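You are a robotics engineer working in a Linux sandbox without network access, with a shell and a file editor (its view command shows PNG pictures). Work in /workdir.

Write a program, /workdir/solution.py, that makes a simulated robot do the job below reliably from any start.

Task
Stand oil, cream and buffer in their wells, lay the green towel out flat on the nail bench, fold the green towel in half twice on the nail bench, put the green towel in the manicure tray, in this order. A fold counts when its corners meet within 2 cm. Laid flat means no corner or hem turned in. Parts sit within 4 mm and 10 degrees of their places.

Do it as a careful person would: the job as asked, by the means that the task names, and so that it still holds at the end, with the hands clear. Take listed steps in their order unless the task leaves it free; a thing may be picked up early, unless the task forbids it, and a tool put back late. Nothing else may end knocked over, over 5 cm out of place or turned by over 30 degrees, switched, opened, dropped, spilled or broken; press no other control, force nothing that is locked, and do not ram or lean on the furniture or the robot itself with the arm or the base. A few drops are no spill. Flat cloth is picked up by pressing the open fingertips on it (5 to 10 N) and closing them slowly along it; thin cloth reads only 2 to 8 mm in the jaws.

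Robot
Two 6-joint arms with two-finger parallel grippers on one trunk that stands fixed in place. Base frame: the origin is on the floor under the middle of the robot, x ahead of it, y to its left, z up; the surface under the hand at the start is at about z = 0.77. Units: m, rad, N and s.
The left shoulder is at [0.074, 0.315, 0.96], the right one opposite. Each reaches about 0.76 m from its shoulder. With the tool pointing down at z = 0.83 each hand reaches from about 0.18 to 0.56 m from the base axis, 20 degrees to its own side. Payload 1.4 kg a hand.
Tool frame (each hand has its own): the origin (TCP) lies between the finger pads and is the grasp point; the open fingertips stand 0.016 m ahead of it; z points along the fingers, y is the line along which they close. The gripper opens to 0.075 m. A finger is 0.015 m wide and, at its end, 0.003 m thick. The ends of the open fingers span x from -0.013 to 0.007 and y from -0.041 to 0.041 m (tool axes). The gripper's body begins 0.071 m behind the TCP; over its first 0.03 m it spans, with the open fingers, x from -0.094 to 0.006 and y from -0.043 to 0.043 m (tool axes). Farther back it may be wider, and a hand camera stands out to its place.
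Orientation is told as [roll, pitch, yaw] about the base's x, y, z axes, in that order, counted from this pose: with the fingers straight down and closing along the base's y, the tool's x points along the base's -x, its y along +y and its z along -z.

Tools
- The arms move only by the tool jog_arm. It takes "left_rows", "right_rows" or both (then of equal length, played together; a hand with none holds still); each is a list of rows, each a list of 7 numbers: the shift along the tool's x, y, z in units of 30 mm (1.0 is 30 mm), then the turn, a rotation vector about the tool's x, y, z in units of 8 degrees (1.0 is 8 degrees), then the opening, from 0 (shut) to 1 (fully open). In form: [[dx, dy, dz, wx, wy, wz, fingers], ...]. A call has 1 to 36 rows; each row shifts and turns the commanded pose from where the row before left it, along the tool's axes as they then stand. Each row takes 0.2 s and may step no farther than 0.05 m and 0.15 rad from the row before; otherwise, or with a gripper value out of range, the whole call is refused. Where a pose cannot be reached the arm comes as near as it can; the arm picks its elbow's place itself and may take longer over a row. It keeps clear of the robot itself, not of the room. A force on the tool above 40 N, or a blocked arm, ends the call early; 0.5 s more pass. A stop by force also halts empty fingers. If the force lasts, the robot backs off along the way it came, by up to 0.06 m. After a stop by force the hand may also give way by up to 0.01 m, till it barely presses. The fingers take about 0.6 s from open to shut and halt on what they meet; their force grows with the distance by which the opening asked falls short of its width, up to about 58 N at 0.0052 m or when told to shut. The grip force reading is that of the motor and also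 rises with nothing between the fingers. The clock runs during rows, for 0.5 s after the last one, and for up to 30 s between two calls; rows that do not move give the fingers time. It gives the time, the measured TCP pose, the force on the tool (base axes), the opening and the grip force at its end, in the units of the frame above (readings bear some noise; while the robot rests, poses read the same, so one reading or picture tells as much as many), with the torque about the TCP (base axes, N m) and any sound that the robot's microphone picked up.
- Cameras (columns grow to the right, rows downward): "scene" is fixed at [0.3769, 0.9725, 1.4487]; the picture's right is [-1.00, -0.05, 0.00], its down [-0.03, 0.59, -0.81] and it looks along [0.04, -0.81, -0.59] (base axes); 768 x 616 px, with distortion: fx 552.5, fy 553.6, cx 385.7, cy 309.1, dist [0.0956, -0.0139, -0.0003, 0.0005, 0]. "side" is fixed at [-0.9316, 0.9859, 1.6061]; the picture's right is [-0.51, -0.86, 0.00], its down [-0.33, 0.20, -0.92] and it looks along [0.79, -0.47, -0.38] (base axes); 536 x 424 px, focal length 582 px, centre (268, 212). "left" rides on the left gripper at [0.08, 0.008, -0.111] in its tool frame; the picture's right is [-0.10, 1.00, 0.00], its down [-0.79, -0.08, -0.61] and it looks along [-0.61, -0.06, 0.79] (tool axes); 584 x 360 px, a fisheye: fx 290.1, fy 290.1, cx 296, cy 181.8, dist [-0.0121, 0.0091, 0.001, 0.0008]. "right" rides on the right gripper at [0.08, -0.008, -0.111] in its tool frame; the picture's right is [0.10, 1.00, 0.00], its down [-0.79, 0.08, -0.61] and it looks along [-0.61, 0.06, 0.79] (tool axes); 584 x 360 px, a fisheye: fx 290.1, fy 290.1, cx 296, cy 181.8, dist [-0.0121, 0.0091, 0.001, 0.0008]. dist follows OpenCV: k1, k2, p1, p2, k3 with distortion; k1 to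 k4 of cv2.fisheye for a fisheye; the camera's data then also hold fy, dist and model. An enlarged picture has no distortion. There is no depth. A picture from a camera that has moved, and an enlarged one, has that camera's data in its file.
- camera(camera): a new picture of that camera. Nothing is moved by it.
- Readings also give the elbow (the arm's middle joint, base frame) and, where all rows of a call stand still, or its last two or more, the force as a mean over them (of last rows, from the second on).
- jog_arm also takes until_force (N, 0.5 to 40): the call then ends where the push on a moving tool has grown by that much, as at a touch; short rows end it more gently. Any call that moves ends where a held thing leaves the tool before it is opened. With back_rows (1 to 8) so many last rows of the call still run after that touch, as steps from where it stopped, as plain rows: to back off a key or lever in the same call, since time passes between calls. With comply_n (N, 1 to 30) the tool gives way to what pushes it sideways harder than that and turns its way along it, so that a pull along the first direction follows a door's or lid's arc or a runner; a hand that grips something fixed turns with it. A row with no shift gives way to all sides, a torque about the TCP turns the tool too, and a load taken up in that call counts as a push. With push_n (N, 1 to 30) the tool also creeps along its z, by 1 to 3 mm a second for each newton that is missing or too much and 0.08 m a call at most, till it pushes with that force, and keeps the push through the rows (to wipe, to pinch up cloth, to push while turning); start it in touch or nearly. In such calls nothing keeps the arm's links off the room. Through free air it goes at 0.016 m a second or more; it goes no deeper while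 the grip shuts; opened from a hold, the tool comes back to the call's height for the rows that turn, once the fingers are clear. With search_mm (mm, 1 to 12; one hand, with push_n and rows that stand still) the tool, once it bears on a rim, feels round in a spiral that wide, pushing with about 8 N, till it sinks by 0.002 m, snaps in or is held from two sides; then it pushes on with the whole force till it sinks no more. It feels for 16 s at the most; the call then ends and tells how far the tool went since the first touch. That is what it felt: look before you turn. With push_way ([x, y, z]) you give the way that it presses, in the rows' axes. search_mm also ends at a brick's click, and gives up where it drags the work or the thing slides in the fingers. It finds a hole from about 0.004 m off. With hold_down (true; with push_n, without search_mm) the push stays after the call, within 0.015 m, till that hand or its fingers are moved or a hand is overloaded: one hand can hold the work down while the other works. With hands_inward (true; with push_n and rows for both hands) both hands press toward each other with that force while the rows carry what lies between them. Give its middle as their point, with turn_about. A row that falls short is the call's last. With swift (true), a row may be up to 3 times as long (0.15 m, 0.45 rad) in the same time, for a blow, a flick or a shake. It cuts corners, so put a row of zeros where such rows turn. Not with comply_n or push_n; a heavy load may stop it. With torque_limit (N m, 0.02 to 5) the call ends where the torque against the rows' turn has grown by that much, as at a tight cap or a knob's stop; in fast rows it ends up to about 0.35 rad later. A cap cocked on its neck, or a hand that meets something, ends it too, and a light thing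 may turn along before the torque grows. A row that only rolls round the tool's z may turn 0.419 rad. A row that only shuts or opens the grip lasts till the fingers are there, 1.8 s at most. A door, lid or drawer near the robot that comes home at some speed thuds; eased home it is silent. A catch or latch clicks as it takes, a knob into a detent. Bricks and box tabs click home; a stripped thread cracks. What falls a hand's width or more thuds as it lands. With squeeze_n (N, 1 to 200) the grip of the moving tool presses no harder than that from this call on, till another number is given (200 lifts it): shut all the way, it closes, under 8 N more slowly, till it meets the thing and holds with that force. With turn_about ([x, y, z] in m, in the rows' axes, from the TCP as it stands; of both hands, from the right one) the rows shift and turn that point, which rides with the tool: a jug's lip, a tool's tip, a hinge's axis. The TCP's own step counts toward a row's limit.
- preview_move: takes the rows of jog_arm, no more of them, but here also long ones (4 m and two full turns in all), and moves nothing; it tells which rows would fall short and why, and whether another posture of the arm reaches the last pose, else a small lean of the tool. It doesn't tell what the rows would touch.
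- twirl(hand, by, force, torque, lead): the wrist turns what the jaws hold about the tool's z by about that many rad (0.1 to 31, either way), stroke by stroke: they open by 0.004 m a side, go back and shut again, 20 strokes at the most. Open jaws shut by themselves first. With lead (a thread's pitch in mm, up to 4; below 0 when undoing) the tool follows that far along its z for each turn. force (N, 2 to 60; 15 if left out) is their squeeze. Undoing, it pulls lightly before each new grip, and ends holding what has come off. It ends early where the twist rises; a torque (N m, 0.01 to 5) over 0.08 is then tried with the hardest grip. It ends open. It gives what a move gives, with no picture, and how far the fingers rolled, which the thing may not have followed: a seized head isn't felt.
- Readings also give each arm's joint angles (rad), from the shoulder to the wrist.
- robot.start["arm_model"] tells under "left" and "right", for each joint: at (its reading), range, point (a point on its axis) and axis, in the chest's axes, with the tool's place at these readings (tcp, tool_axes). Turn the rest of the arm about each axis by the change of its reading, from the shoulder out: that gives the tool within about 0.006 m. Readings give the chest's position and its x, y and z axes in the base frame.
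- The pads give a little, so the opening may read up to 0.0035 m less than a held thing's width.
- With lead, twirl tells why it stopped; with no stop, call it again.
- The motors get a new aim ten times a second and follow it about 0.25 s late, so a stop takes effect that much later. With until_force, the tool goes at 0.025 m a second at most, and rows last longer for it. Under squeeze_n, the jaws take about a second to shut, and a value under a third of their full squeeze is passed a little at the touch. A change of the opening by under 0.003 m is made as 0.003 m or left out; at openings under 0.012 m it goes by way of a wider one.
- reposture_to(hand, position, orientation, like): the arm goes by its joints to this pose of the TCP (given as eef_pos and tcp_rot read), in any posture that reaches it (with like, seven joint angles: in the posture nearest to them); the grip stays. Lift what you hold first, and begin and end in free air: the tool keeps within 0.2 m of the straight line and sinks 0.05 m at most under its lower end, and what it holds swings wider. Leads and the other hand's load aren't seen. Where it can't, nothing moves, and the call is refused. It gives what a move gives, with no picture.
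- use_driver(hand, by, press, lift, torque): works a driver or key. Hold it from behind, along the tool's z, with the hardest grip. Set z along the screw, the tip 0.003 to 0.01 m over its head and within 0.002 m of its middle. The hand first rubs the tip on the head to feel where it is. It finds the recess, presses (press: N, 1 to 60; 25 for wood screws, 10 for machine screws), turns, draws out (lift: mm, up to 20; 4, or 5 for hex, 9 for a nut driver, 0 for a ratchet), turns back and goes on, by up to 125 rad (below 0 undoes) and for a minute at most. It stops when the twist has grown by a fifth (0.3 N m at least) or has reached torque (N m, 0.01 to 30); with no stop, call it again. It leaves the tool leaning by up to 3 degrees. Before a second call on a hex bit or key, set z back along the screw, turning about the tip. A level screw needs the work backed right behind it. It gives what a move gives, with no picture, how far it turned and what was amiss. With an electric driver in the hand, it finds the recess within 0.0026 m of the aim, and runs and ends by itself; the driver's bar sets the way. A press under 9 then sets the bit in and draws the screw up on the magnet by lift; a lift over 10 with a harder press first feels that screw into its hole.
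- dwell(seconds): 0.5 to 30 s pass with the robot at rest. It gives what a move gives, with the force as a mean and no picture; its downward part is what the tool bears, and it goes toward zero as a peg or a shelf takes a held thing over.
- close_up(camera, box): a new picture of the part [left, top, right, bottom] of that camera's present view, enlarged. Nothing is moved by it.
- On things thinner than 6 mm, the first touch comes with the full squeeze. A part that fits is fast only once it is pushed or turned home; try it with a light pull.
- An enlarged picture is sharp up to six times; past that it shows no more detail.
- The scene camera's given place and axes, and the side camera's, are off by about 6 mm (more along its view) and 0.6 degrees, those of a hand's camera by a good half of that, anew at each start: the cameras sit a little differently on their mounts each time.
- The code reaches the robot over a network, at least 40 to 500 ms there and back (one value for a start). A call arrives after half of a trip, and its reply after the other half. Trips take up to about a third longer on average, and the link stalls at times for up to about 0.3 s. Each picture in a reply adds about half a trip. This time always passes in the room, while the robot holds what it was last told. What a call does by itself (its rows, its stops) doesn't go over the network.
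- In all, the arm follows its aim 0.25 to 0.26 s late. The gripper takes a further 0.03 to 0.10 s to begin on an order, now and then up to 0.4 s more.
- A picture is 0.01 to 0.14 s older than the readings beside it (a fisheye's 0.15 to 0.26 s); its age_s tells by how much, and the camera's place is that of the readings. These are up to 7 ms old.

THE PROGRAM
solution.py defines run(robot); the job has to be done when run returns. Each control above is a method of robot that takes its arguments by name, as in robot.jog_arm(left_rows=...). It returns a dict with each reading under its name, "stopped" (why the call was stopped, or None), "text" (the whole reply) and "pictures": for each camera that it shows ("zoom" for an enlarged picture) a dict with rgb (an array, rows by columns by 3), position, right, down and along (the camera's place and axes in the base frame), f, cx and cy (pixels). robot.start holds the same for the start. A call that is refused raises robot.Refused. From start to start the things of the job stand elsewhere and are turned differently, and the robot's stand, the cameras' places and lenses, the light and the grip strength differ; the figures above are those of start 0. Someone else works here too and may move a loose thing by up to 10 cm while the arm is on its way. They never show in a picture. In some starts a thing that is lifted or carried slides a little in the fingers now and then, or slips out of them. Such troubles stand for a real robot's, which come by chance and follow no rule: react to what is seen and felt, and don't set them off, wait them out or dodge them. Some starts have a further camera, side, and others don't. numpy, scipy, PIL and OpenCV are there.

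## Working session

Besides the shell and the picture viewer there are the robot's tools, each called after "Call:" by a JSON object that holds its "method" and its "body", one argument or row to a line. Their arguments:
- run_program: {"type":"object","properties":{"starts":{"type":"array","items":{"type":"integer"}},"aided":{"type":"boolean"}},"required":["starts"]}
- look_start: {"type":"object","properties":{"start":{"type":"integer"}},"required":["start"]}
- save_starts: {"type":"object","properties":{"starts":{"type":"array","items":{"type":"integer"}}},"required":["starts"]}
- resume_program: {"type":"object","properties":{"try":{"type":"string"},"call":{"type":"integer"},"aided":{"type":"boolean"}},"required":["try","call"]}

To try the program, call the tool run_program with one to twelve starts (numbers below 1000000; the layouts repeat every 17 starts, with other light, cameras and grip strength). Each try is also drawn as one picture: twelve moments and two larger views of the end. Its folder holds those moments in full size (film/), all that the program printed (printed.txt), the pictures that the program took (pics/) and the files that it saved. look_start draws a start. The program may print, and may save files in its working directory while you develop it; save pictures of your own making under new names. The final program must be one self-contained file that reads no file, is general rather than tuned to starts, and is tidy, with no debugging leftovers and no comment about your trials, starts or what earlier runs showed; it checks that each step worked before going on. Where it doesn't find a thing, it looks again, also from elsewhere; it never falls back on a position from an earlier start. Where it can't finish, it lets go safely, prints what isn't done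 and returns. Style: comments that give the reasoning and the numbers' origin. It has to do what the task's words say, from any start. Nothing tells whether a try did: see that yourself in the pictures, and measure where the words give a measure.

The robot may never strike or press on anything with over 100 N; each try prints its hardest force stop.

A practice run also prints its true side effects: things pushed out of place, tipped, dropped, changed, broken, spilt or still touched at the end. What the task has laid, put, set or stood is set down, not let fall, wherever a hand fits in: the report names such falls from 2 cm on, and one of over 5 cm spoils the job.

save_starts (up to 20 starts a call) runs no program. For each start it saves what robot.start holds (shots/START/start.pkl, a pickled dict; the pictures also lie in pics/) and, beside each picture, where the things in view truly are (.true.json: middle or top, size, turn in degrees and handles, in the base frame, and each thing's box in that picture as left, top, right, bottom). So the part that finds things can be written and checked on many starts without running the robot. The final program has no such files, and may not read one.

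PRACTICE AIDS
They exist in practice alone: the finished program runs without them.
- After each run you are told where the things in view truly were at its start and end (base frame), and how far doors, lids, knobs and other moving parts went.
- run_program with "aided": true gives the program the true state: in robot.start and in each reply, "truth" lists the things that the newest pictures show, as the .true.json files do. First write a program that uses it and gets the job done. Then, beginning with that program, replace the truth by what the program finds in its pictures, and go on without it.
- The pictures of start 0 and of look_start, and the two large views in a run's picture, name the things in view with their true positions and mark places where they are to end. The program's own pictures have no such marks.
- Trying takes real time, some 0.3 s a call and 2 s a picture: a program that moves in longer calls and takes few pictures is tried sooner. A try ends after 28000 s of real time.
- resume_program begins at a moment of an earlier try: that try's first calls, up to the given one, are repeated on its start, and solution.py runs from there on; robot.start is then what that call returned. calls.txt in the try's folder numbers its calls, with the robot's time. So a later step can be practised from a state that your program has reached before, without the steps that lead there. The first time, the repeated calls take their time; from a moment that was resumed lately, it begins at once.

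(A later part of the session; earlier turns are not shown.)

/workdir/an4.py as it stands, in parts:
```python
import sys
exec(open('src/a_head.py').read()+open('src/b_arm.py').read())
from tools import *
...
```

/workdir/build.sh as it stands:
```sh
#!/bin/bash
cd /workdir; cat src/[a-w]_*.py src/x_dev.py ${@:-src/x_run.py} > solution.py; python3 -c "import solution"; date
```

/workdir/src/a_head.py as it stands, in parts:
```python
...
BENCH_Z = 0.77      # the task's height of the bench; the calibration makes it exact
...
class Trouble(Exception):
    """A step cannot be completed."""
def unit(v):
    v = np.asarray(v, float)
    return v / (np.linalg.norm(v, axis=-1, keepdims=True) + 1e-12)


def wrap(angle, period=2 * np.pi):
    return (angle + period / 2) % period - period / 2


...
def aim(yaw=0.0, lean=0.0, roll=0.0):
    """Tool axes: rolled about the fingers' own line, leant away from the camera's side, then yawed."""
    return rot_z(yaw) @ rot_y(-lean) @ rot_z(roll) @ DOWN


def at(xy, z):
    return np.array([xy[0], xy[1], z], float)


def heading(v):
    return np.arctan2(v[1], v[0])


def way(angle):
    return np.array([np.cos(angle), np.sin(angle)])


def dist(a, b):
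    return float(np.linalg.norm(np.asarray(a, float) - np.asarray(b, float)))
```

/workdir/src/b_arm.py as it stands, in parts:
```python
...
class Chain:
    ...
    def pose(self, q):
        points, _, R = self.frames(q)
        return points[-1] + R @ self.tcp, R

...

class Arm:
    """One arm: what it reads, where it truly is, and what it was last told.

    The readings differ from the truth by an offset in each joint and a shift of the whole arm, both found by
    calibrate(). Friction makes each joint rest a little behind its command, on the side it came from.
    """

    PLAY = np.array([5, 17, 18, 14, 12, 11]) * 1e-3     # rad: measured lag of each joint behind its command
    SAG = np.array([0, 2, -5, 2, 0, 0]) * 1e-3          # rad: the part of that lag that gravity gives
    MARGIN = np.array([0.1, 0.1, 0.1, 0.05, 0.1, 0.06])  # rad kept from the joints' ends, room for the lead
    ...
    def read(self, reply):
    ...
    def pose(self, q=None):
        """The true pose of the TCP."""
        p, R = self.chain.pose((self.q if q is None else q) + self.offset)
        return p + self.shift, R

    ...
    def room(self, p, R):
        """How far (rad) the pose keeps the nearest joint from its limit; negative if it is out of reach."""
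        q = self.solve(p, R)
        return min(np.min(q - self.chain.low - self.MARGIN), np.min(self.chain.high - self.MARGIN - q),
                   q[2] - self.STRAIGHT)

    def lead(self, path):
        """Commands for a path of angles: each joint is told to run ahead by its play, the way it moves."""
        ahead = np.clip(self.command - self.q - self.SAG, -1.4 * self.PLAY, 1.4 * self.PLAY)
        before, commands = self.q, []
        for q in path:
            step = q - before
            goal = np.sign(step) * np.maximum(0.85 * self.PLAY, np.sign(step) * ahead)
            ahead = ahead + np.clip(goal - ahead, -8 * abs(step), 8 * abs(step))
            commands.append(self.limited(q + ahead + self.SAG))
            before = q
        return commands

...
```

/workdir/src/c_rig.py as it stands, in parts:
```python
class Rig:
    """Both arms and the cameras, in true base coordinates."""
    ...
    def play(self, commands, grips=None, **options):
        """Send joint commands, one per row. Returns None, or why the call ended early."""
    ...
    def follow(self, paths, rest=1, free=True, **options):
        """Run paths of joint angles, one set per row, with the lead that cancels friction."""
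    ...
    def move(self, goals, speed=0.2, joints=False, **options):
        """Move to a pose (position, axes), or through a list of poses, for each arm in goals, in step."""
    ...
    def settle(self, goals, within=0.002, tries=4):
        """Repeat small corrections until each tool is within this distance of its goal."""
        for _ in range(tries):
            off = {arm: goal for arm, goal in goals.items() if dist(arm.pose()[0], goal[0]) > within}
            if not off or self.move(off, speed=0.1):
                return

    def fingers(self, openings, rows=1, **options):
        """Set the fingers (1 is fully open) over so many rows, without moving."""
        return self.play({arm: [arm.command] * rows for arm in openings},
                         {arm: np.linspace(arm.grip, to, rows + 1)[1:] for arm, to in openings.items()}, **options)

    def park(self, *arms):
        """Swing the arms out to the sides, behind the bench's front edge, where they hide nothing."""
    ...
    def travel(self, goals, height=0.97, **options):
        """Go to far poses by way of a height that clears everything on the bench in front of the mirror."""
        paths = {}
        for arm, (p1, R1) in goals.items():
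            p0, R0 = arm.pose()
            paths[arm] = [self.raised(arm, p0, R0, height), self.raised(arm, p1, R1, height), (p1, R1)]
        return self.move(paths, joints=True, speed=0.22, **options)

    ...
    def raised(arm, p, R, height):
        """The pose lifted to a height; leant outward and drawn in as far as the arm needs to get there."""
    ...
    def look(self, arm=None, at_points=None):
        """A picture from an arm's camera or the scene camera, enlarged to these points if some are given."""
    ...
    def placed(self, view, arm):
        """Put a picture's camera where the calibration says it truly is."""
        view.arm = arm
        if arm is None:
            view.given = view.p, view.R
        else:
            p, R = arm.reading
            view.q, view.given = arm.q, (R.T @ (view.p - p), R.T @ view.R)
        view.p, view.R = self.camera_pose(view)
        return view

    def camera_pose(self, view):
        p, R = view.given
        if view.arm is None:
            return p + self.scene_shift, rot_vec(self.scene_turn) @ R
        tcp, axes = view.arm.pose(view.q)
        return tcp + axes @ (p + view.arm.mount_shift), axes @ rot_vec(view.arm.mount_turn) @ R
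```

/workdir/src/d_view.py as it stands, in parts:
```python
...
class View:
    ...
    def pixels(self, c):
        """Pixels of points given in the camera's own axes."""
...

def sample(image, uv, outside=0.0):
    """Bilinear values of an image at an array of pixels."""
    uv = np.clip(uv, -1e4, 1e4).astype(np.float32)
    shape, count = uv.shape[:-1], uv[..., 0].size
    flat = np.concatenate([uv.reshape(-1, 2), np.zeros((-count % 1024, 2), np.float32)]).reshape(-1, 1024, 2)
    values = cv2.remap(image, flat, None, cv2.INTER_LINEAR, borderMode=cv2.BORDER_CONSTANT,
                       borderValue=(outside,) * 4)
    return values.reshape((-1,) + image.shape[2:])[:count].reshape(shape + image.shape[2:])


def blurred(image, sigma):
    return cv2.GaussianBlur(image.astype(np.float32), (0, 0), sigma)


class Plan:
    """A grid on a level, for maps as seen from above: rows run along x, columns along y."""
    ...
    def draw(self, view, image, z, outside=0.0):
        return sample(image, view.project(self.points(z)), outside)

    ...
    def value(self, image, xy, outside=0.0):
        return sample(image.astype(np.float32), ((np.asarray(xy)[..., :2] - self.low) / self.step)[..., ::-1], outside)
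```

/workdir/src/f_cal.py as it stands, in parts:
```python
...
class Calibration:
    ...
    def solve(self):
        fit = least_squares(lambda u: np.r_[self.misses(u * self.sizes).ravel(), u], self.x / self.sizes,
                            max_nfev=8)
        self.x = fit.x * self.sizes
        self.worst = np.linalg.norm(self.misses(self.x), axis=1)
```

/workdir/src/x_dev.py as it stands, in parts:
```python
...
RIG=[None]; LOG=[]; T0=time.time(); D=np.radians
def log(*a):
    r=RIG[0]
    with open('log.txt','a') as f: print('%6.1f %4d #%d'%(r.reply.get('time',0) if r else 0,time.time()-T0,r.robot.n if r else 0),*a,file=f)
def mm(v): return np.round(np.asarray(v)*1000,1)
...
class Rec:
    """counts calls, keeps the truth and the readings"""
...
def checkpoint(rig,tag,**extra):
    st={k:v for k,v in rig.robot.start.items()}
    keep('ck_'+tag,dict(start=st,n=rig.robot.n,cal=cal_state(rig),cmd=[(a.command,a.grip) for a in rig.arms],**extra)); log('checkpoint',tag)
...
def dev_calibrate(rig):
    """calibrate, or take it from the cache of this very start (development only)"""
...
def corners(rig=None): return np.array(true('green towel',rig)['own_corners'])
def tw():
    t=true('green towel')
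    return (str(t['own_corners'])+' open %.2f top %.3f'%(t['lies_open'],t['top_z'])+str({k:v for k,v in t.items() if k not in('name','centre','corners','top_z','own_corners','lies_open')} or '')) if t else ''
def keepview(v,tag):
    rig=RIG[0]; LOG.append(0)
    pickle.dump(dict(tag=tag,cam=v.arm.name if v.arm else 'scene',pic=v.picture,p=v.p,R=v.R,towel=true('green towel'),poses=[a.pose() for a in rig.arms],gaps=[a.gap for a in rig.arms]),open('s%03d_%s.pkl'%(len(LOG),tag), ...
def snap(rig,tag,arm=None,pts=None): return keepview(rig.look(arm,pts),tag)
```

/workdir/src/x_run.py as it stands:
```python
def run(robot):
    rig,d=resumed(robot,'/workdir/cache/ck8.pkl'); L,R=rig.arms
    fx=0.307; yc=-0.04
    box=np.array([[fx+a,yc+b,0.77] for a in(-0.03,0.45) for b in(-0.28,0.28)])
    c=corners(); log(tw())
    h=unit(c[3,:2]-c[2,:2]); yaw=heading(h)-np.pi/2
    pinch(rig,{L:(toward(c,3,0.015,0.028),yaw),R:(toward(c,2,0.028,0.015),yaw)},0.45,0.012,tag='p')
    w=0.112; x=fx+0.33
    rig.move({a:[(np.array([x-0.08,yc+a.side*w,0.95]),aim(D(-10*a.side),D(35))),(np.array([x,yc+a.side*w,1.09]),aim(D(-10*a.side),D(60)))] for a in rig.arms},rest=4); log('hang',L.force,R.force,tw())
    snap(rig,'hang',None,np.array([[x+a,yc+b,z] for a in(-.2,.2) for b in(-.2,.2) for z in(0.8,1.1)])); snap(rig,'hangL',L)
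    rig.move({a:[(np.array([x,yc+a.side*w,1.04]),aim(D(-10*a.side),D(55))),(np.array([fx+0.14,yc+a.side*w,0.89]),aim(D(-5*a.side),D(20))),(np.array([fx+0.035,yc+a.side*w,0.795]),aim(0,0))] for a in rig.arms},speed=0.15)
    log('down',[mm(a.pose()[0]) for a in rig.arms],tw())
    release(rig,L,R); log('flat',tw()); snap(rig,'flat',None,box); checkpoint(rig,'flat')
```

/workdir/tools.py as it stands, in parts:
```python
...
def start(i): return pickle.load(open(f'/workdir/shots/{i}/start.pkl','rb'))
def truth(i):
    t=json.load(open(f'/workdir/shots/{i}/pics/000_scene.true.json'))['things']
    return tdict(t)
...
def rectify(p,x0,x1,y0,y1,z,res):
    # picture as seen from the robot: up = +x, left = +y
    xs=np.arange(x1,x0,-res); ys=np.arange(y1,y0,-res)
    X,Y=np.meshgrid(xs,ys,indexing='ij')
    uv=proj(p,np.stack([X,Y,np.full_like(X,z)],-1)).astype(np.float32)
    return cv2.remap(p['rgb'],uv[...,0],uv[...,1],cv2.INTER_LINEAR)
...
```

View /workdir/v/a.png

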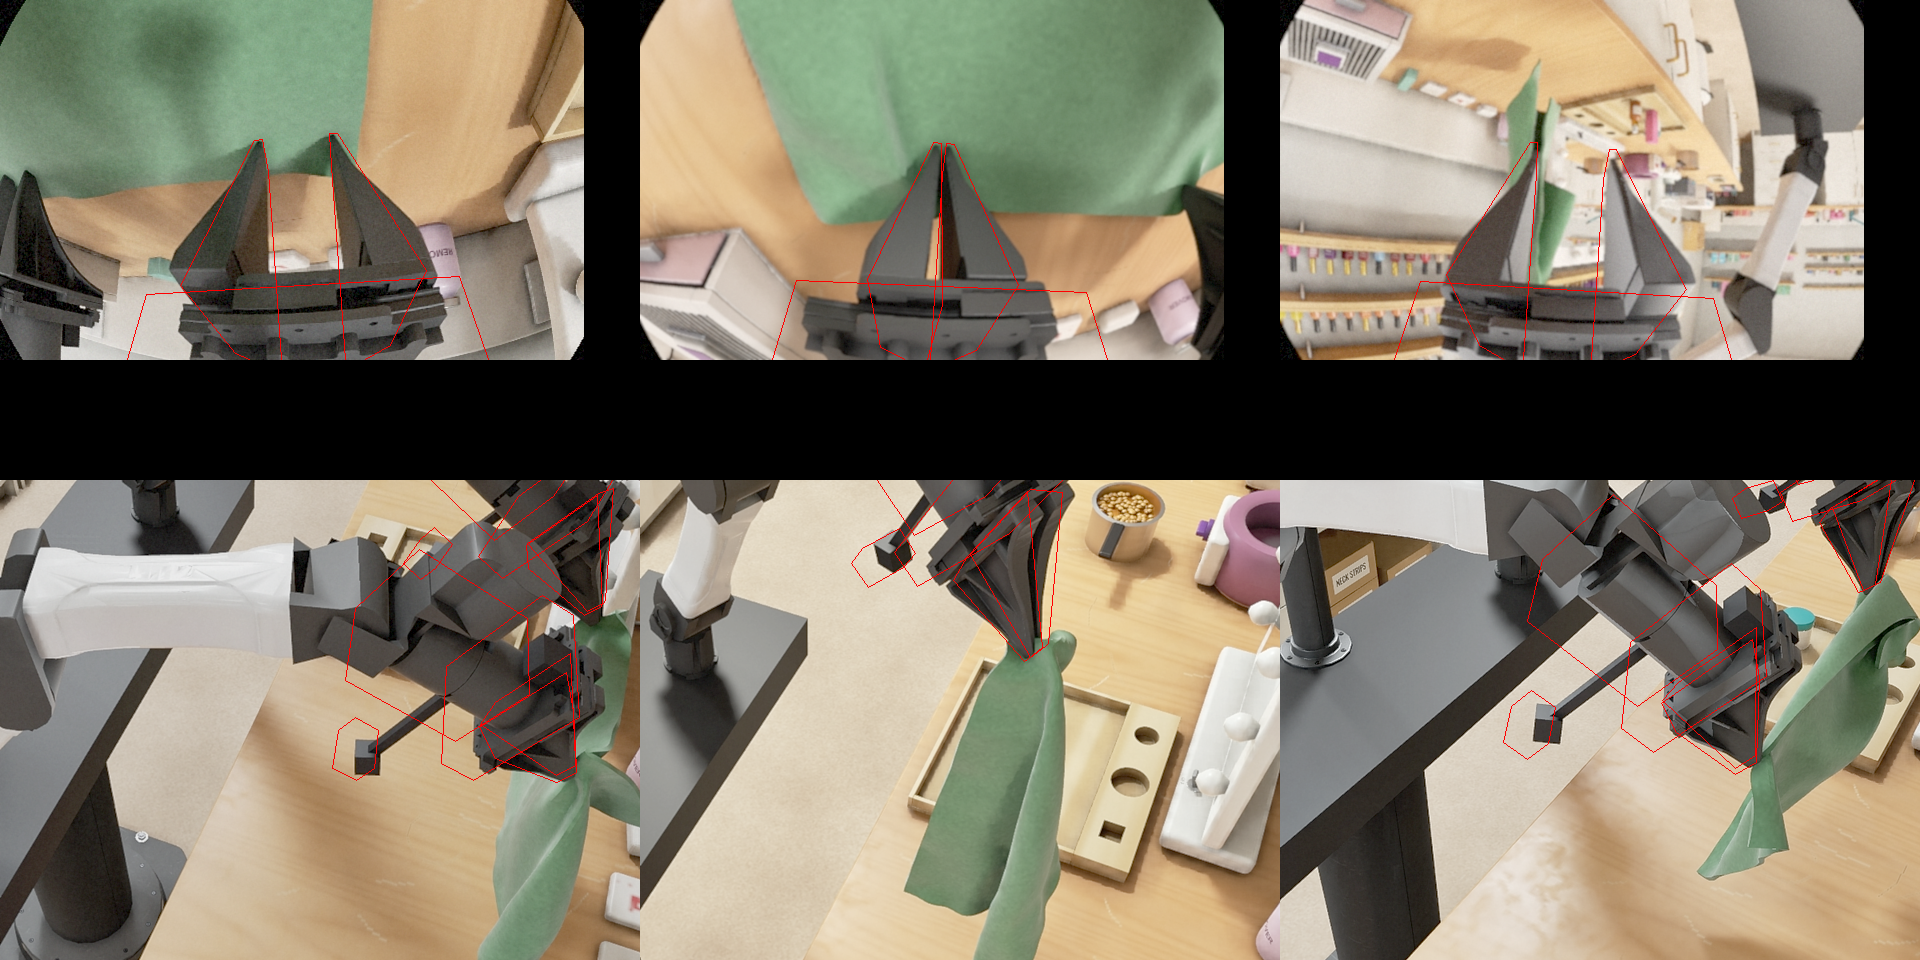

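```bash
cd /workdir && python3 - <<'E'
import re
s=open('src/b_arm.py').read()
s=s.replace('''class Arm:
    """One arm:''','''def hand_blocks(gap):
    """Corners (tool axes) of convex blocks round each finger, the body, the wrist and the camera.

    Sizes are the task's, with the fingers' taper and the camera's box taken from pictures.
    """
    finger = np.array([[0.007, 0, 0.016], [-0.013, 0, 0.016], [0.007, 0.004, 0.016], [-0.013, 0.004, 0.016],
                       [0, 0, -0.071], [-0.085, 0, -0.071], [-0.005, 0.03, -0.06], [-0.08, 0.03, -0.06]])
    boxes = [((0.006, -0.094), (-0.046, 0.046), (-0.071, -0.101)), ((-0.008, -0.08), (-0.036, 0.036), (-0.101, -0.2)),
             ((0.07, 0.092), (-0.018, 0.018), (-0.101, -0.123))]
    return ([(finger + [0, gap / 2, 0]) * [1, side, 1] for side in (-1, 1)]
            + [np.array(list(itertools.product(*box))) for box in boxes])


class Arm:
    """One arm:''')
s=s.replace('''    def lead(self, path):''','''    def outward(self, p):
        """The heading from the turret to a point: the yaw at which the arm reaches farthest."""
        return heading(np.asarray(p)[:2] - self.chain.base[:2])

    def least_lean(self, p, yaw, least=0.0, most=1.6):
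        """The smallest lean at which the tool reaches p with this yaw, or None."""
        for lean in np.arange(least, most + 1e-6, 0.025):
            if self.room(p, aim(yaw, lean)) > 0.02:
                return lean
        return None

    def tool_at(self, p, yaw=None, least=0.0):
        """Tool axes that reach p, as upright as may be; the yaw gives way toward the arm's line if it must."""
        out = self.outward(p)
        for share in (1, 0.8, 0.6, 0.4, 0.2, 0):
            turned = out + (0 if yaw is None else share * wrap(yaw - out))
            lean = self.least_lean(p, turned, least)
            if lean is not None:
                return aim(turned, lean)
        raise Trouble("a place is out of the %s arm's reach" % self.name)

    def yaw(self):
        return heading(self.pose()[1][:, 1]) - np.pi / 2

    def tip(self):
        p, R = self.pose()
        return p + R @ TIP

    def lead(self, path):''')
open('src/b_arm.py','w').write(s)
s=open('src/a_head.py').read()
s=s.replace('''HANDS =''','''TIP = np.array([0.0, 0.0, 0.016])   # the fingertips, in the tool's axes
HANDS =''')
open('src/a_head.py','w').write(s)
s=open('src/c_rig.py').read()
s=s.replace('''        view.p, view.R = self.camera_pose(view)
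        return view
''','''        view.p, view.R = self.camera_pose(view)
        view.hands = [(a.pose(), a.gap) for a in self.arms]
        return view
''')
open('src/c_rig.py','w').write(s)
s=open('src/d_view.py').read()
s=s.replace('''

def sample(image''','''
    def hidden(self):
        """The pixels that a hand covers, or that lie outside a fisheye's circle."""
        mask = np.zeros(self.rgb.shape[:2], np.uint8)
        for (p, R), gap in self.hands:
            for block in hand_blocks(gap):
                c = (p + block @ R.T - self.p) @ self.R
                if c[:, 2].min() > 0.01:
                    cv2.fillConvexPoly(mask, cv2.convexHull(np.clip(self.pixels(c), -5e3, 5e3).astype(np.int32)), 1)
        mask = cv2.dilate(mask, np.ones((9, 9), np.uint8)) > 0
        if self.model == "fisheye":
            rows, columns = np.indices(mask.shape)
            mask |= np.hypot(columns - self.c[0], rows - self.c[1]) > self.f[0]
        return mask


def sample(image''')
open('src/d_view.py','w').write(s)
E
cat > an6.py <<'E'
from tools import *
import solution as S
def feats(rgb):
    r,g,b=np.moveaxis(S.blurred(rgb,1.0),-1,0); return (g-r)/(g+r+20),(g-b)/(g+b+20),g
for i in sorted(int(i) for i in os.listdir('shots') if i.isdigit()):
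    t=truth(i); s=start(i); B=t['nail bench_top']['top']; p=s['pictures']['scene']
    im=rectify(p,B[0]-0.2,B[0]+0.33,B[1]-0.5,B[1]+0.15,0.785,0.002)
    a,b,g=feats(im); m=(a>0.03)&(b>0.04)
    n,lab,st,_=cv2.connectedComponentsWithStats(m.astype(np.uint8)); k=1+np.argmax(st[1:,4]); T=cv2.erode((lab==k).astype(np.uint8),np.ones((5,5)))>0
    other=(a>0.03)&(lab!=k); other[120:]=False; other=cv2.erode(other.astype(np.uint8),np.ones((3,3)))>0
    wood=np.zeros_like(m); wood[100:250,20:170]=True
    q=lambda v,M:np.percentile(v[M],[2,50,98]).round(2) if M.any() else None
    print(i,'towel a',q(a,T),'b',q(b,T),'| mint a',q(a,other),'b',q(b,other),'| wood a',q(a,wood),'b',q(b,wood))
E
./build.sh src/x_exp.py src/x_run.py; python3 an6.py
```

```text
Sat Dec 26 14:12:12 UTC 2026
0 towel a [0.07 0.15 0.22] b [0.07 0.14 0.22] | mint a [0.07 0.13 0.15] b [0.04 0.06 0.08] | wood a [-0.19 -0.13 -0.11] b [0.19 0.21 0.24]
1 towel a [0.06 0.13 0.23] b [0.05 0.14 0.23] | mint a None b None | wood a [-0.12 -0.09 -0.07] b [0.11 0.16 0.2 ]
2 towel a [0.1  0.19 0.24] b [0.07 0.17 0.21] | mint a [0.1  0.13 0.14] b [0.03 0.04 0.11] | wood a [-0.18 -0.11 -0.05] b [0.06 0.18 0.25]
3 towel a [0.13 0.18 0.22] b [0.1  0.15 0.19] | mint a [0.1  0.13 0.14] b [0.02 0.04 0.1 ] | wood a [-0.16 -0.1  -0.06] b [0.1  0.18 0.21]
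4 towel a [0.1  0.16 0.2 ] b [0.13 0.18 0.23] | mint a [0.08 0.1  0.11] b [0.05 0.05 0.12] | wood a [-0.21 -0.14 -0.09] b [0.13 0.21 0.27]
5 towel a [0.11 0.18 0.24] b [0.1  0.16 0.22] | mint a [0.1  0.12 0.13] b [0.03 0.04 0.11] | wood a [-0.17 -0.1  -0.06] b [0.09 0.18 0.23]
6 towel a [0.11 0.19 0.22] b [0.08 0.15 0.2 ] | mint a [0.09 0.11 0.13] b [0.01 0.02 0.09] | wood a [-0.17 -0.09 -0.07] b [0.11 0.17 0.22]
7 towel a [0.11 0.17 0.21] b [0.09 0.15 0.18] | mint a [0.09 0.11 0.12] b [0.02 0.02 0.08] | wood a [-0.17 -0.1  -0.08] b [0.12 0.18 0.22]
8 towel a [0.12 0.18 0.24] b [0.12 0.16 0.2 ] | mint a [0.1  0.13 0.14] b [0.04 0.04 0.11] | wood a [-0.19 -0.12 -0.07] b [0.12 0.2  0.24]
9 towel a [0.13 0.19 0.25] b [0.11 0.15 0.21] | mint a [0.11 0.13 0.14] b [0.02 0.02 0.07] | wood a [-0.13 -0.09 -0.05] b [0.04 0.13 0.18]
10 towel a [0.15 0.21 0.27] b [0.08 0.13 0.18] | mint a [0.04 0.14 0.16] b [-0.03  0.01  0.07] | wood a [-0.09 -0.06 -0.04] b [0.08 0.13 0.18]
11 towel a [0.11 0.18 0.24] b [0.09 0.15 0.22] | mint a [0.09 0.15 0.16] b [0.03 0.04 0.07] | wood a [-0.15 -0.12 -0.07] b [0.12 0.18 0.21]
12 towel a [0.11 0.18 0.21] b [0.13 0.17 0.19] | mint a [0.09 0.12 0.13] b [0.05 0.05 0.11] | wood a [-0.19 -0.11 -0.09] b [0.18 0.22 0.25]
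13 towel a [0.13 0.21 0.3 ] b [0.07 0.14 0.21] | mint a [0.03 0.04 0.18] b [-0.03 -0.01  0.06] | wood a [-0.12 -0.07 -0.05] b [0.14 0.19 0.21]
14 towel a [0.08 0.14 0.18] b [0.13 0.2  0.24] | mint a [0.07 0.08 0.08] b [0.06 0.06 0.13] | wood a [-0.2  -0.09 -0.02] b [0.1  0.19 0.24]
15 towel a [0.12 0.19 0.22] b [0.08 0.14 0.18] | mint a [0.11 0.14 0.14] b [0.02 0.02 0.03] | wood a [-0.18 -0.09 -0.03] b [0.01 0.11 0.21]
16 towel a [0.12 0.19 0.23] b [0.08 0.15 0.18] | mint a [0.1  0.12 0.13] b [0.02 0.02 0.03] | wood a [-0.12 -0.07 -0.03] b [0.02 0.1  0.17]
17 towel a [0.06 0.14 0.2 ] b [0.11 0.2  0.29] | mint a [0.04 0.1  0.11] b [0.01 0.07 0.11] | wood a [-0.21 -0.16 -0.1 ] b [0.14 0.24 0.28]
18 towel a [0.12 0.18 0.23] b [0.12 0.17 0.23] | mint a [0.1  0.12 0.13] b [0.04 0.04 0.11] | wood a [-0.18 -0.1  -0.05] b [0.08 0.19 0.24]
19 towel a [0.1  0.17 0.21] b [0.12 0.19 0.24] | mint a [0.08 0.1  0.11] b [0.05 0.06 0.12] | wood a [-0.21 -0.15 -0.04] b [0.04 0.21 0.27]
20 towel a [0.09 0.14 0.17] b [0.17 0.2  0.24] | mint a [0.06 0.08 0.09] b [0.07 0.08 0.14] | wood a [-0.21 -0.15 -0.1 ] b [0.14 0.23 0.27]
21 towel a [0.09 0.15 0.18] b [0.13 0.21 0.26] | mint a [0.07 0.08 0.09] b [0.06 0.06 0.07] | wood a [-0.21 -0.12 -0.07] b [0.07 0.19 0.27]
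22 towel a [0.1  0.18 0.24] b [0.11 0.17 0.24] | mint a [0.1  0.13 0.14] b [0.03 0.03 0.1 ] | wood a [-0.17 -0.11 -0.08] b [0.12 0.19 0.23]
27 towel a [0.07 0.14 0.19] b [0.14 0.19 0.24] | mint a [0.07 0.09 0.1 ] b [0.07 0.07 0.14] | wood a [-0.2  -0.14 -0.13] b [0.23 0.25 0.27]
28 towel a [0.1  0.16 0.2 ] b [0.12 0.18 0.21] | mint a [0.08 0.1  0.11] b [0.06 0.07 0.13] | wood a [-0.19 -0.12 -0.07] b [0.12 0.22 0.26]
34 towel a [0.14 0.2  0.25] b [0.1  0.16 0.2 ] | mint a [0.11 0.14 0.15] b [0.03 0.03 0.09] | wood a [-0.18 -0.12 -0.09] b [0.15 0.2  0.23]
35 towel a [0.12 0.18 0.24] b [0.09 0.16 0.22] | mint a [0.1  0.13 0.14] b [0.03 0.04 0.11] | wood a [-0.17 -0.09 -0.03] b [0.05 0.18 0.24]
36 towel a [0.08 0.18 0.22] b [0.08 0.16 0.24] | mint a [0.06 0.13 0.15] b [-0.03  0.04  0.08] | wood a [-0.14 -0.09  0.  ] b [-0.    0.14  0.19]
44 towel a [0.12 0.18 0.23] b [0.1  0.14 0.18] | mint a [0.09 0.12 0.13] b [0.02 0.02 0.09] | wood a [-0.13 -0.1  -0.08] b [0.14 0.18 0.21]
```

```bash
cd /workdir && cat > src/h_cloth.py <<'E'


# -------------------------------------------------------------------------------------- seeing the towel

LONG, SHORT = 0.40, 0.27    # the towel's sides, measured in pictures of it lying flat
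CLOTH_Z = BENCH_Z + 0.003   # the top of one layer


def greenness(view):
    """Above zero on the towel. Its green exceeds its red by 6 to 25 %; on wood, white and grey it does not."""
    r, g, b = np.moveaxis(blurred(view.rgb, 1.0), -1, 0)
    return np.minimum((g - r) / (g + r + 20), (g - b) / (g + b + 20)) - 0.03


class Cloth:
    """The towel's outline from above, as far as some pictures show it."""

    plan = Plan((0.15, -0.68), (0.9, 0.6), 0.0015)

    def __init__(self, views, z=CLOTH_Z):
        green, self.bare = np.zeros((2,) + self.plan.shape, bool)
        for view in views:
            image = self.plan.draw(view, np.where(view.hidden(), np.float32("nan"), greenness(view)), z, np.nan)
            green, self.bare = green | (image > 0), self.bare | (image <= 0)
        green = ndimage.binary_opening(green & ~self.bare, iterations=1)
        # A finger may cut the towel in two in the picture, so pieces count as one across narrow hidden strips.
        near = ndimage.distance_transform_edt(~green) < 0.03 / self.plan.step
        labels, count = ndimage.label(green | (near & ~self.bare))
        sizes = np.bincount(labels[green], minlength=count + 1)
        self.mask = ndimage.binary_fill_holes(green & (labels == np.argmax(sizes)))
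        self.bare = (self.bare | green) & ~self.mask
        self.area = self.mask.sum() * self.plan.step ** 2
        self.inside = ndimage.distance_transform_edt(self.mask) * self.plan.step
        rim = self.mask & ndimage.binary_dilation(self.bare, iterations=2) & (self.inside < 1.1 * self.plan.step)
        self.outline = self.plan.xy[rim]

    def extreme(self, direction, near=None, within=1.0):
        """The outline's farthest point in a direction, of those within some distance of a place; or None."""
        points = self.outline
        if near is not None:
            points = points[np.linalg.norm(points - near, axis=1) < within]
        if len(points) < 20:
            return None
        reach = points @ unit(direction)
        return points[reach > reach.max() - 0.001].mean(0)
E
cat > src/i_pinch.py <<'E'


# ------------------------------------------------------------------------------------- handling the towel

class Lost(Trouble):
    """The towel is not where it should be, or no longer in the fingers: the step has to start afresh."""


class Hands:
    """The moves that the work on the towel is made of. Places are those of the fingertips."""

    EMPTY = 0.0012      # shut on nothing the jaws read 0; each layer of towel adds 1.8 mm
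    MOST_LEAN = 0.75    # rad: with the tips on the bench, more lean would bring the camera within 2 cm of it
    HOVER = 0.055
    PRESS = 0.008       # the arm gives about 1 mm to a newton, so this much lag is the 5 to 10 N a pinch needs

    def __init__(self, rig, bench):
        self.rig, self.bench = rig, bench
        self.holding = set()

    @staticmethod
    def pose(tip, R):
        return np.asarray(tip) - R @ TIP, R

    def survey(self, arm, xy):
        """Look at a place on the bench from 0.3 m above it."""
        yaw = arm.outward(xy)
        for lean, ahead in itertools.product(np.arange(0, 1.0, 0.05), (0.33, 0.15, 0.0)):
            R = aim(yaw, lean)
            # Up to 0.55 rad ahead of the fingers' own line, nothing of the hand is in the camera's way.
            camera = at(xy - way(yaw) * 0.3 * np.tan(lean + ahead), BENCH_Z + 0.3)
            p = camera - R @ [0.08, 0, -0.111]
            if arm.room(p, R) > 0.02:
                arm.grip = 1.0
                self.rig.travel({arm: (p, R)}, height=0.93, rest=2)
                return Cloth([keepview(self.rig.look(arm), 'survey')])
        raise Lost("the %s hand cannot look there" % arm.name)

    def grasp(self, arm, cloth, point, opening, yaws):
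        """The place and axes for a pinch as near to a point as both fingertips still stand on the towel."""
        around = point + Plan((-0.06, -0.06), (0.06, 0.06), 0.001).xy.reshape(-1, 2)
        best = None
        for rank, yaw in enumerate(yaws):
            side = way(yaw + np.pi / 2) * (opening / 2 + 0.002)
            inside = np.min([cloth.plan.value(cloth.inside, around + k * side) for k in (-1, 0, 1)], 0)
            far = np.linalg.norm(around - point, axis=1) + (inside < MARGIN)
            xy = around[np.argmin(far)]
            leans = [arm.least_lean(at(xy, z), yaw, most=self.MOST_LEAN) for z in (BENCH_Z, BENCH_Z + 0.08)]
            if far.min() < 1 and None not in leans:
                cost = far.min() + 0.02 * max(leans) + 0.001 * rank
                if best is None or cost < best[0]:
                    best = cost, xy, aim(yaw, max(leans))
        if best is None:
            raise Lost("the %s hand finds no pinch there" % arm.name)
        return best[1:]

    def pinch(self, cloth, wanted, opening=0.03):
        """Pinch up the towel at its corners. wanted gives for each arm the corner, the way it points, and yaws."""
        rig = self.rig
        for attempt in range(3):
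            todo = {arm: want for arm, want in wanted.items() if arm not in self.holding}
            plans = {arm: self.grasp(arm, cloth, point, opening, yaws) for arm, (point, _, yaws) in todo.items()}
            for arm in todo:
                arm.grip = opening / 0.075
            above = {arm: self.pose(at(xy, BENCH_Z + self.HOVER), R) for arm, (xy, R) in plans.items()}
            rig.travel(above, height=0.9 if attempt == 0 else 0, rest=2)
            for arm, (point, direction, yaws) in todo.items():
                near = Cloth([keepview(rig.look(arm), 'hover')])
                corner = near.extreme(direction, point, 0.06)
                if corner is None:
                    raise Lost("the towel is no longer under the %s hand" % arm.name)
                plans[arm] = self.grasp(arm, near, corner, opening, yaws)
                log(' corner', arm.name, mm(corner), 'moved', mm(corner - point), 'true off', mm(np.linalg.norm(corners()[:, :2] - corner, axis=1).min()), 'pinch off', mm(plans[arm][0] - corner))
            self.take(plans, self.PRESS + 0.003 * attempt)
            if all(arm in self.holding for arm in wanted):
                return
        raise Lost("the towel does not come up in the fingers")

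    def take(self, plans, press):
        """Press the open fingertips on the towel, shut them slowly, and lift a little."""
        rig = self.rig
        poses = lambda height: {arm: self.pose(at(xy, CLOTH_Z + height), R) for arm, (xy, R) in plans.items()}
        rig.move(poses(0.015), speed=0.12)
        rig.settle(poses(0.015), 0.003, 2)
        self.press({arm: pose for arm, pose in poses(0).items()}, press)
        for a in plans: log(' press', a.name, mm(a.tip() - at(plans[a][0], BENCH_Z)), a.force, 'lean %.0f yaw %.0f tilt %.1f' % (np.degrees(np.arccos(-a.pose()[1][2, 2])), np.degrees(a.yaw()), np.degrees(a.pose()[1][2, 1])))
        for _ in range(3):
            if not rig.fingers({arm: 0.0 for arm in plans}, rows=6):
                break
        for a in plans: log(' shut', a.name, mm(a.tip() - at(plans[a][0], BENCH_Z)), mm(a.gap))
        if SNAP: [snap(rig, 'shut', a) for a in plans]
        rig.move({arm: self.pose(arm.tip() + [0, 0, 0.03], R) for arm, (_, R) in plans.items()}, speed=0.1)
        self.holding |= {arm for arm in plans if arm.gap > self.EMPTY}
        log(' took', [(a.name, mm(a.gap)) for a in plans], tw())

    def press(self, poses, lag):
        """Go down until each tool trails its command by this much, wherever the surface turns out to be."""
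        paths = {arm: [arm.solve(p + [0, 0, z], R) for z in np.linspace(0.011, -lag, 6)] for arm, (p, R) in poses.items()}
        self.rig.follow(paths, free=False)
        depth = {arm: lag for arm in poses}
        for _ in range(3):
            short = {arm: lag - (arm.pose()[0][2] - (p[2] - depth[arm])) for arm, (p, _) in poses.items()}
            more = {}
            for arm, missing in short.items():
                if missing > 0.002:
                    p, R = poses[arm]
                    step = arm.solve(p - [0, 0, depth[arm] + missing], R) - arm.solve(p - [0, 0, depth[arm]], R)
                    more[arm], depth[arm] = [arm.command + step] * 2, depth[arm] + missing
            if not more or self.rig.play(more):
                return

    def carry(self, routes, speed=0.2, rest=1, **options):
        """Move the fingertips through places, each given with the yaw wanted there (None: the arm's own line)."""
        goals = {}
        for arm, route in routes.items():
            goals[arm], p0, yaw0 = [], arm.tip(), arm.yaw()
            lean0 = np.arccos(np.clip(-arm.pose()[1][2, 2], -1, 1))
            for leg, (p1, yaw1) in enumerate(route):
                yaw1 = yaw0 + wrap((arm.outward(p1) if yaw1 is None else yaw1) - yaw0)
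                for t in np.linspace(0, 1, 7)[1:]:
                    tip = p0 + t * (np.asarray(p1) - p0)
                    R = arm.tool_at(tip + [0, 0, 0.016], yaw0 + t * (yaw1 - yaw0), lean0 * (1 - t) * (leg == 0))
                    goals[arm].append(self.pose(tip, R))
                p0, yaw0 = np.asarray(p1), yaw1
        stopped = self.rig.move(goals, speed=speed, rest=rest, **options)
        if any(arm.gap < self.EMPTY for arm in self.holding):
            raise Lost("the towel slipped from the fingers")
        if stopped:
            raise Lost("a move with the towel was stopped")

    def width(self):
        return dist(self.rig.left.tip(), self.rig.right.tip())

    def stretch(self, most):
        """Draw the hands apart in steps until they stop following, or to this width. Returns the width."""
        arms = self.rig.arms
        while self.width() < most - 0.004:
            before, step = self.width(), min(0.012, (most - self.width()) / 2)
            self.rig.move({arm: (arm.pose()[0] + [0, arm.side * step, 0], arm.pose()[1]) for arm in arms}, free=False)
            log('  stretch', mm(self.width()), mm(self.width() - before), [a.force[1] for a in arms])
            if self.width() - before < step:
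                break
        return self.width()

    def release(self, *arms):
        """Open the fingers a little and lift them clear."""
        self.rig.fingers({arm: 0.4 for arm in arms}, rows=3)
        self.holding -= set(arms)
        goals = {}
        for arm in arms:
            p, R = arm.pose()
            goals[arm] = self.rig.raised(arm, p, R, p[2] + 0.06)
        self.rig.move(goals, speed=0.15)
E
cat > src/j_spread.py <<'E'


class Spreader:
    """Lays the towel out flat.

    Whatever it hangs from, its lowest point is a true corner, and when it is then drawn down onto the bench that
    corner trails, flat and free. So each lay hands over a corner to pinch for the next.
    """

    def __init__(self, hands):
        self.hands, self.rig, self.bench = hands, hands.rig, hands.bench

    @staticmethod
    def any_yaw(arm, xy):
        return arm.outward(xy) + np.radians([0, 15, -15, 30, -30, 45, -45, 60, -60])

    def overview(self):
        self.rig.park()
        box = [self.bench.place(u, v, 0) for u in (-0.05, 0.42) for v in (-0.5, 0.3)]
        return Cloth([keepview(self.rig.look(None, box), 'over')])

    def grab(self):
        """Take the heap anywhere, with the right hand."""
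        arm = self.rig.right
        cloth = self.hands.survey(arm, self.overview().outline.mean(0))
        deep = cloth.plan.xy[cloth.inside > min(0.035, 0.9 * cloth.inside.max())]
        xy = deep[np.argmin(np.linalg.norm(deep - self.bench.place(0.08, -0.1, 0)[:2], axis=1))]
        xy, R = self.hands.grasp(arm, cloth, xy, 0.05, self.any_yaw(arm, xy))
        arm.grip = 0.05 / 0.075
        self.rig.travel({arm: self.hands.pose(at(xy, BENCH_Z + 0.07), R)}, height=0.9)
        self.hands.take({arm: (xy, R)}, 0.004)
        if arm not in self.hands.holding:
            raise Lost("the towel does not come up in the fingers")

    def drag(self):
        """Hang the towel from the right hand and draw it down to the right, so that its lowest corner trails."""
        arm, place = self.rig.right, self.bench.place
        self.hands.carry({arm: [(arm.tip() + [0, 0, 0.12], arm.yaw()), (place(0.15, 0.14, 0.49), None)]}, 0.25, rest=3)
        log(' hung', mm(arm.gap), tw())
        self.hands.carry({arm: [(place(0.10, -0.36, 0.02), None)]})
        log(' dragged', tw())

    def take_tail(self, arm):
        start = self.bench.place(0.10, -0.36, 0)[:2]
        direction = unit(self.bench.place(0.15, 0.14, 0)[:2] - start)
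        cloth = self.hands.survey(arm, start + direction * (0.33 if arm is self.rig.right else 0.44))
        tail = cloth.extreme(direction)
        if tail is None:
            raise Lost("the towel is not in sight")
        self.hands.pinch(cloth, {arm: (tail, direction, self.any_yaw(arm, tail))})

    def lay_outward(self, depth, most):
        """With the towel stretched between the hands, draw it down away from the robot: its lower end trails."""
        hands, place, arms = self.hands, self.bench.place, self.rig.arms
        half = min(hands.width(), most - 0.06) / 2
        hands.carry({arm: [(arm.tip() + [0, 0, 0.06], arm.yaw()), (place(0.08, arm.side * half, depth + 0.03), -0.3 * arm.side)]
                     for arm in arms})
        half = hands.stretch(most) / 2
        log(' stretched', mm(2 * half), tw())
        if SNAP: snap(self.rig, 'hang', None, [place(a, b, c) for a in (-.05, .2) for b in (-.25, .25) for c in (0, .3)])
        hands.carry({arm: [(place(0.0, arm.side * half, depth + 0.02), -0.3 * arm.side),
                           (place(0.12, arm.side * half, depth - 0.09), -0.3 * arm.side),
                           (place(0.22, arm.side * min(half, 0.18), 0.035), -0.3 * arm.side)] for arm in arms}, 0.15)
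        log(' laid out', tw())

    def open_up(self):
        hands, (left, right) = self.hands, self.rig.arms
        self.grab()
        self.drag()
        hands.release(right)
        self.take_tail(right)
        self.drag()
        self.take_tail(left)
        self.lay_outward(0.22, 0.45)
        hands.release(right)
        expected = self.bench.place(0.04, -0.09, 0)[:2]
        cloth = hands.survey(right, expected + [0.03, 0])
        direction = np.array([-1.0, -0.2])
        corner = cloth.extreme(direction, expected - [0, 0.04], 0.13)
        if corner is None:
            raise Lost("the towel is not in sight")
        hands.pinch(cloth, {right: (corner, direction, self.any_yaw(right, corner))})
        self.lay_outward(SHORT - 0.01, 0.37)
        hands.release(left, right)
        log('opened', tw())

    def take_near_hem(self, cloth):
        wanted = {}
        for arm in self.rig.arms:
            direction = np.array([-1.0, 0.7 * arm.side])
            corner = cloth.extreme(direction)
            wanted[arm] = corner, direction, np.radians([-45, -30, -15, 0]) * arm.side
        self.hands.pinch(cloth, wanted)

    def lay_flat(self, cloth):
        hands, place, arms = self.hands, self.bench.place, self.rig.arms
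        self.take_near_hem(cloth)
        half = hands.width() / 2
        yaws = {arm: arm.yaw() for arm in arms}
        hands.carry({arm: [(place(0.1, arm.side * half, SHORT + 0.02), yaws[arm])] for arm in arms})
        half = hands.stretch(0.37) / 2
        hands.carry({arm: [(place(0.31, arm.side * half, SHORT + 0.005), yaws[arm])] for arm in arms}, 0.15, rest=4)
        log(' hangs', mm(2 * half), tw())
        hands.carry({arm: [(place(0.10, arm.side * half, 0.06), yaws[arm]), (place(0.035, arm.side * half, 0.012), yaws[arm])] for arm in arms}, 0.12)
        log(' down', [mm(a.tip()) for a in arms], tw())
        hands.release(*arms)
        log('flat', tw())
E
cat > src/x_run.py <<'E'
MARGIN=0.006; SNAP=True
class Bench:
    def place(s,u,v,h): return np.array([s.edge+u,s.middle+v,BENCH_Z+h])
def run(robot):
    rig=RIG[0]=Rig(Rec(robot)); L,R=rig.arms
    top=[t for t in robot.start['truth'] if t['name']=='nail bench'][0]['top']
    tray=dev_calibrate(rig); b=Bench(); b.edge=top[0]-0.215
    b.middle=min((tray.p[1]-0.145+top[1]-0.26)/2,top[1]-0.02)
    h=Hands(rig,b); s=Spreader(h)
    try:
        s.open_up()
        c=s.overview(); checkpoint(rig,'open',bench=(b.edge,b.middle))
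        s.lay_flat(c)
        s.overview(); checkpoint(rig,'flat',bench=(b.edge,b.middle))
    except Trouble as e:
        log('TROUBLE',e); print(e)
E
cat > fake.py <<'E'
"""A stand-in robot for dry runs: ideal kinematics, no cloth. Pictures are drawn from a polygon."""
E
./build.sh; ls cache
```

```text
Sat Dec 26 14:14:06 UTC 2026
0.4917_-0.5036_1.7422.pkl
0.5392_-0.6199_1.6832.pkl
0.5745_-0.7069_1.6449.pkl
0.5924_-0.4829_1.7253.pkl
0.6834_-0.6821_1.5633.pkl
0.7184_-0.6467_1.5266.pkl
ck8.pkl
```

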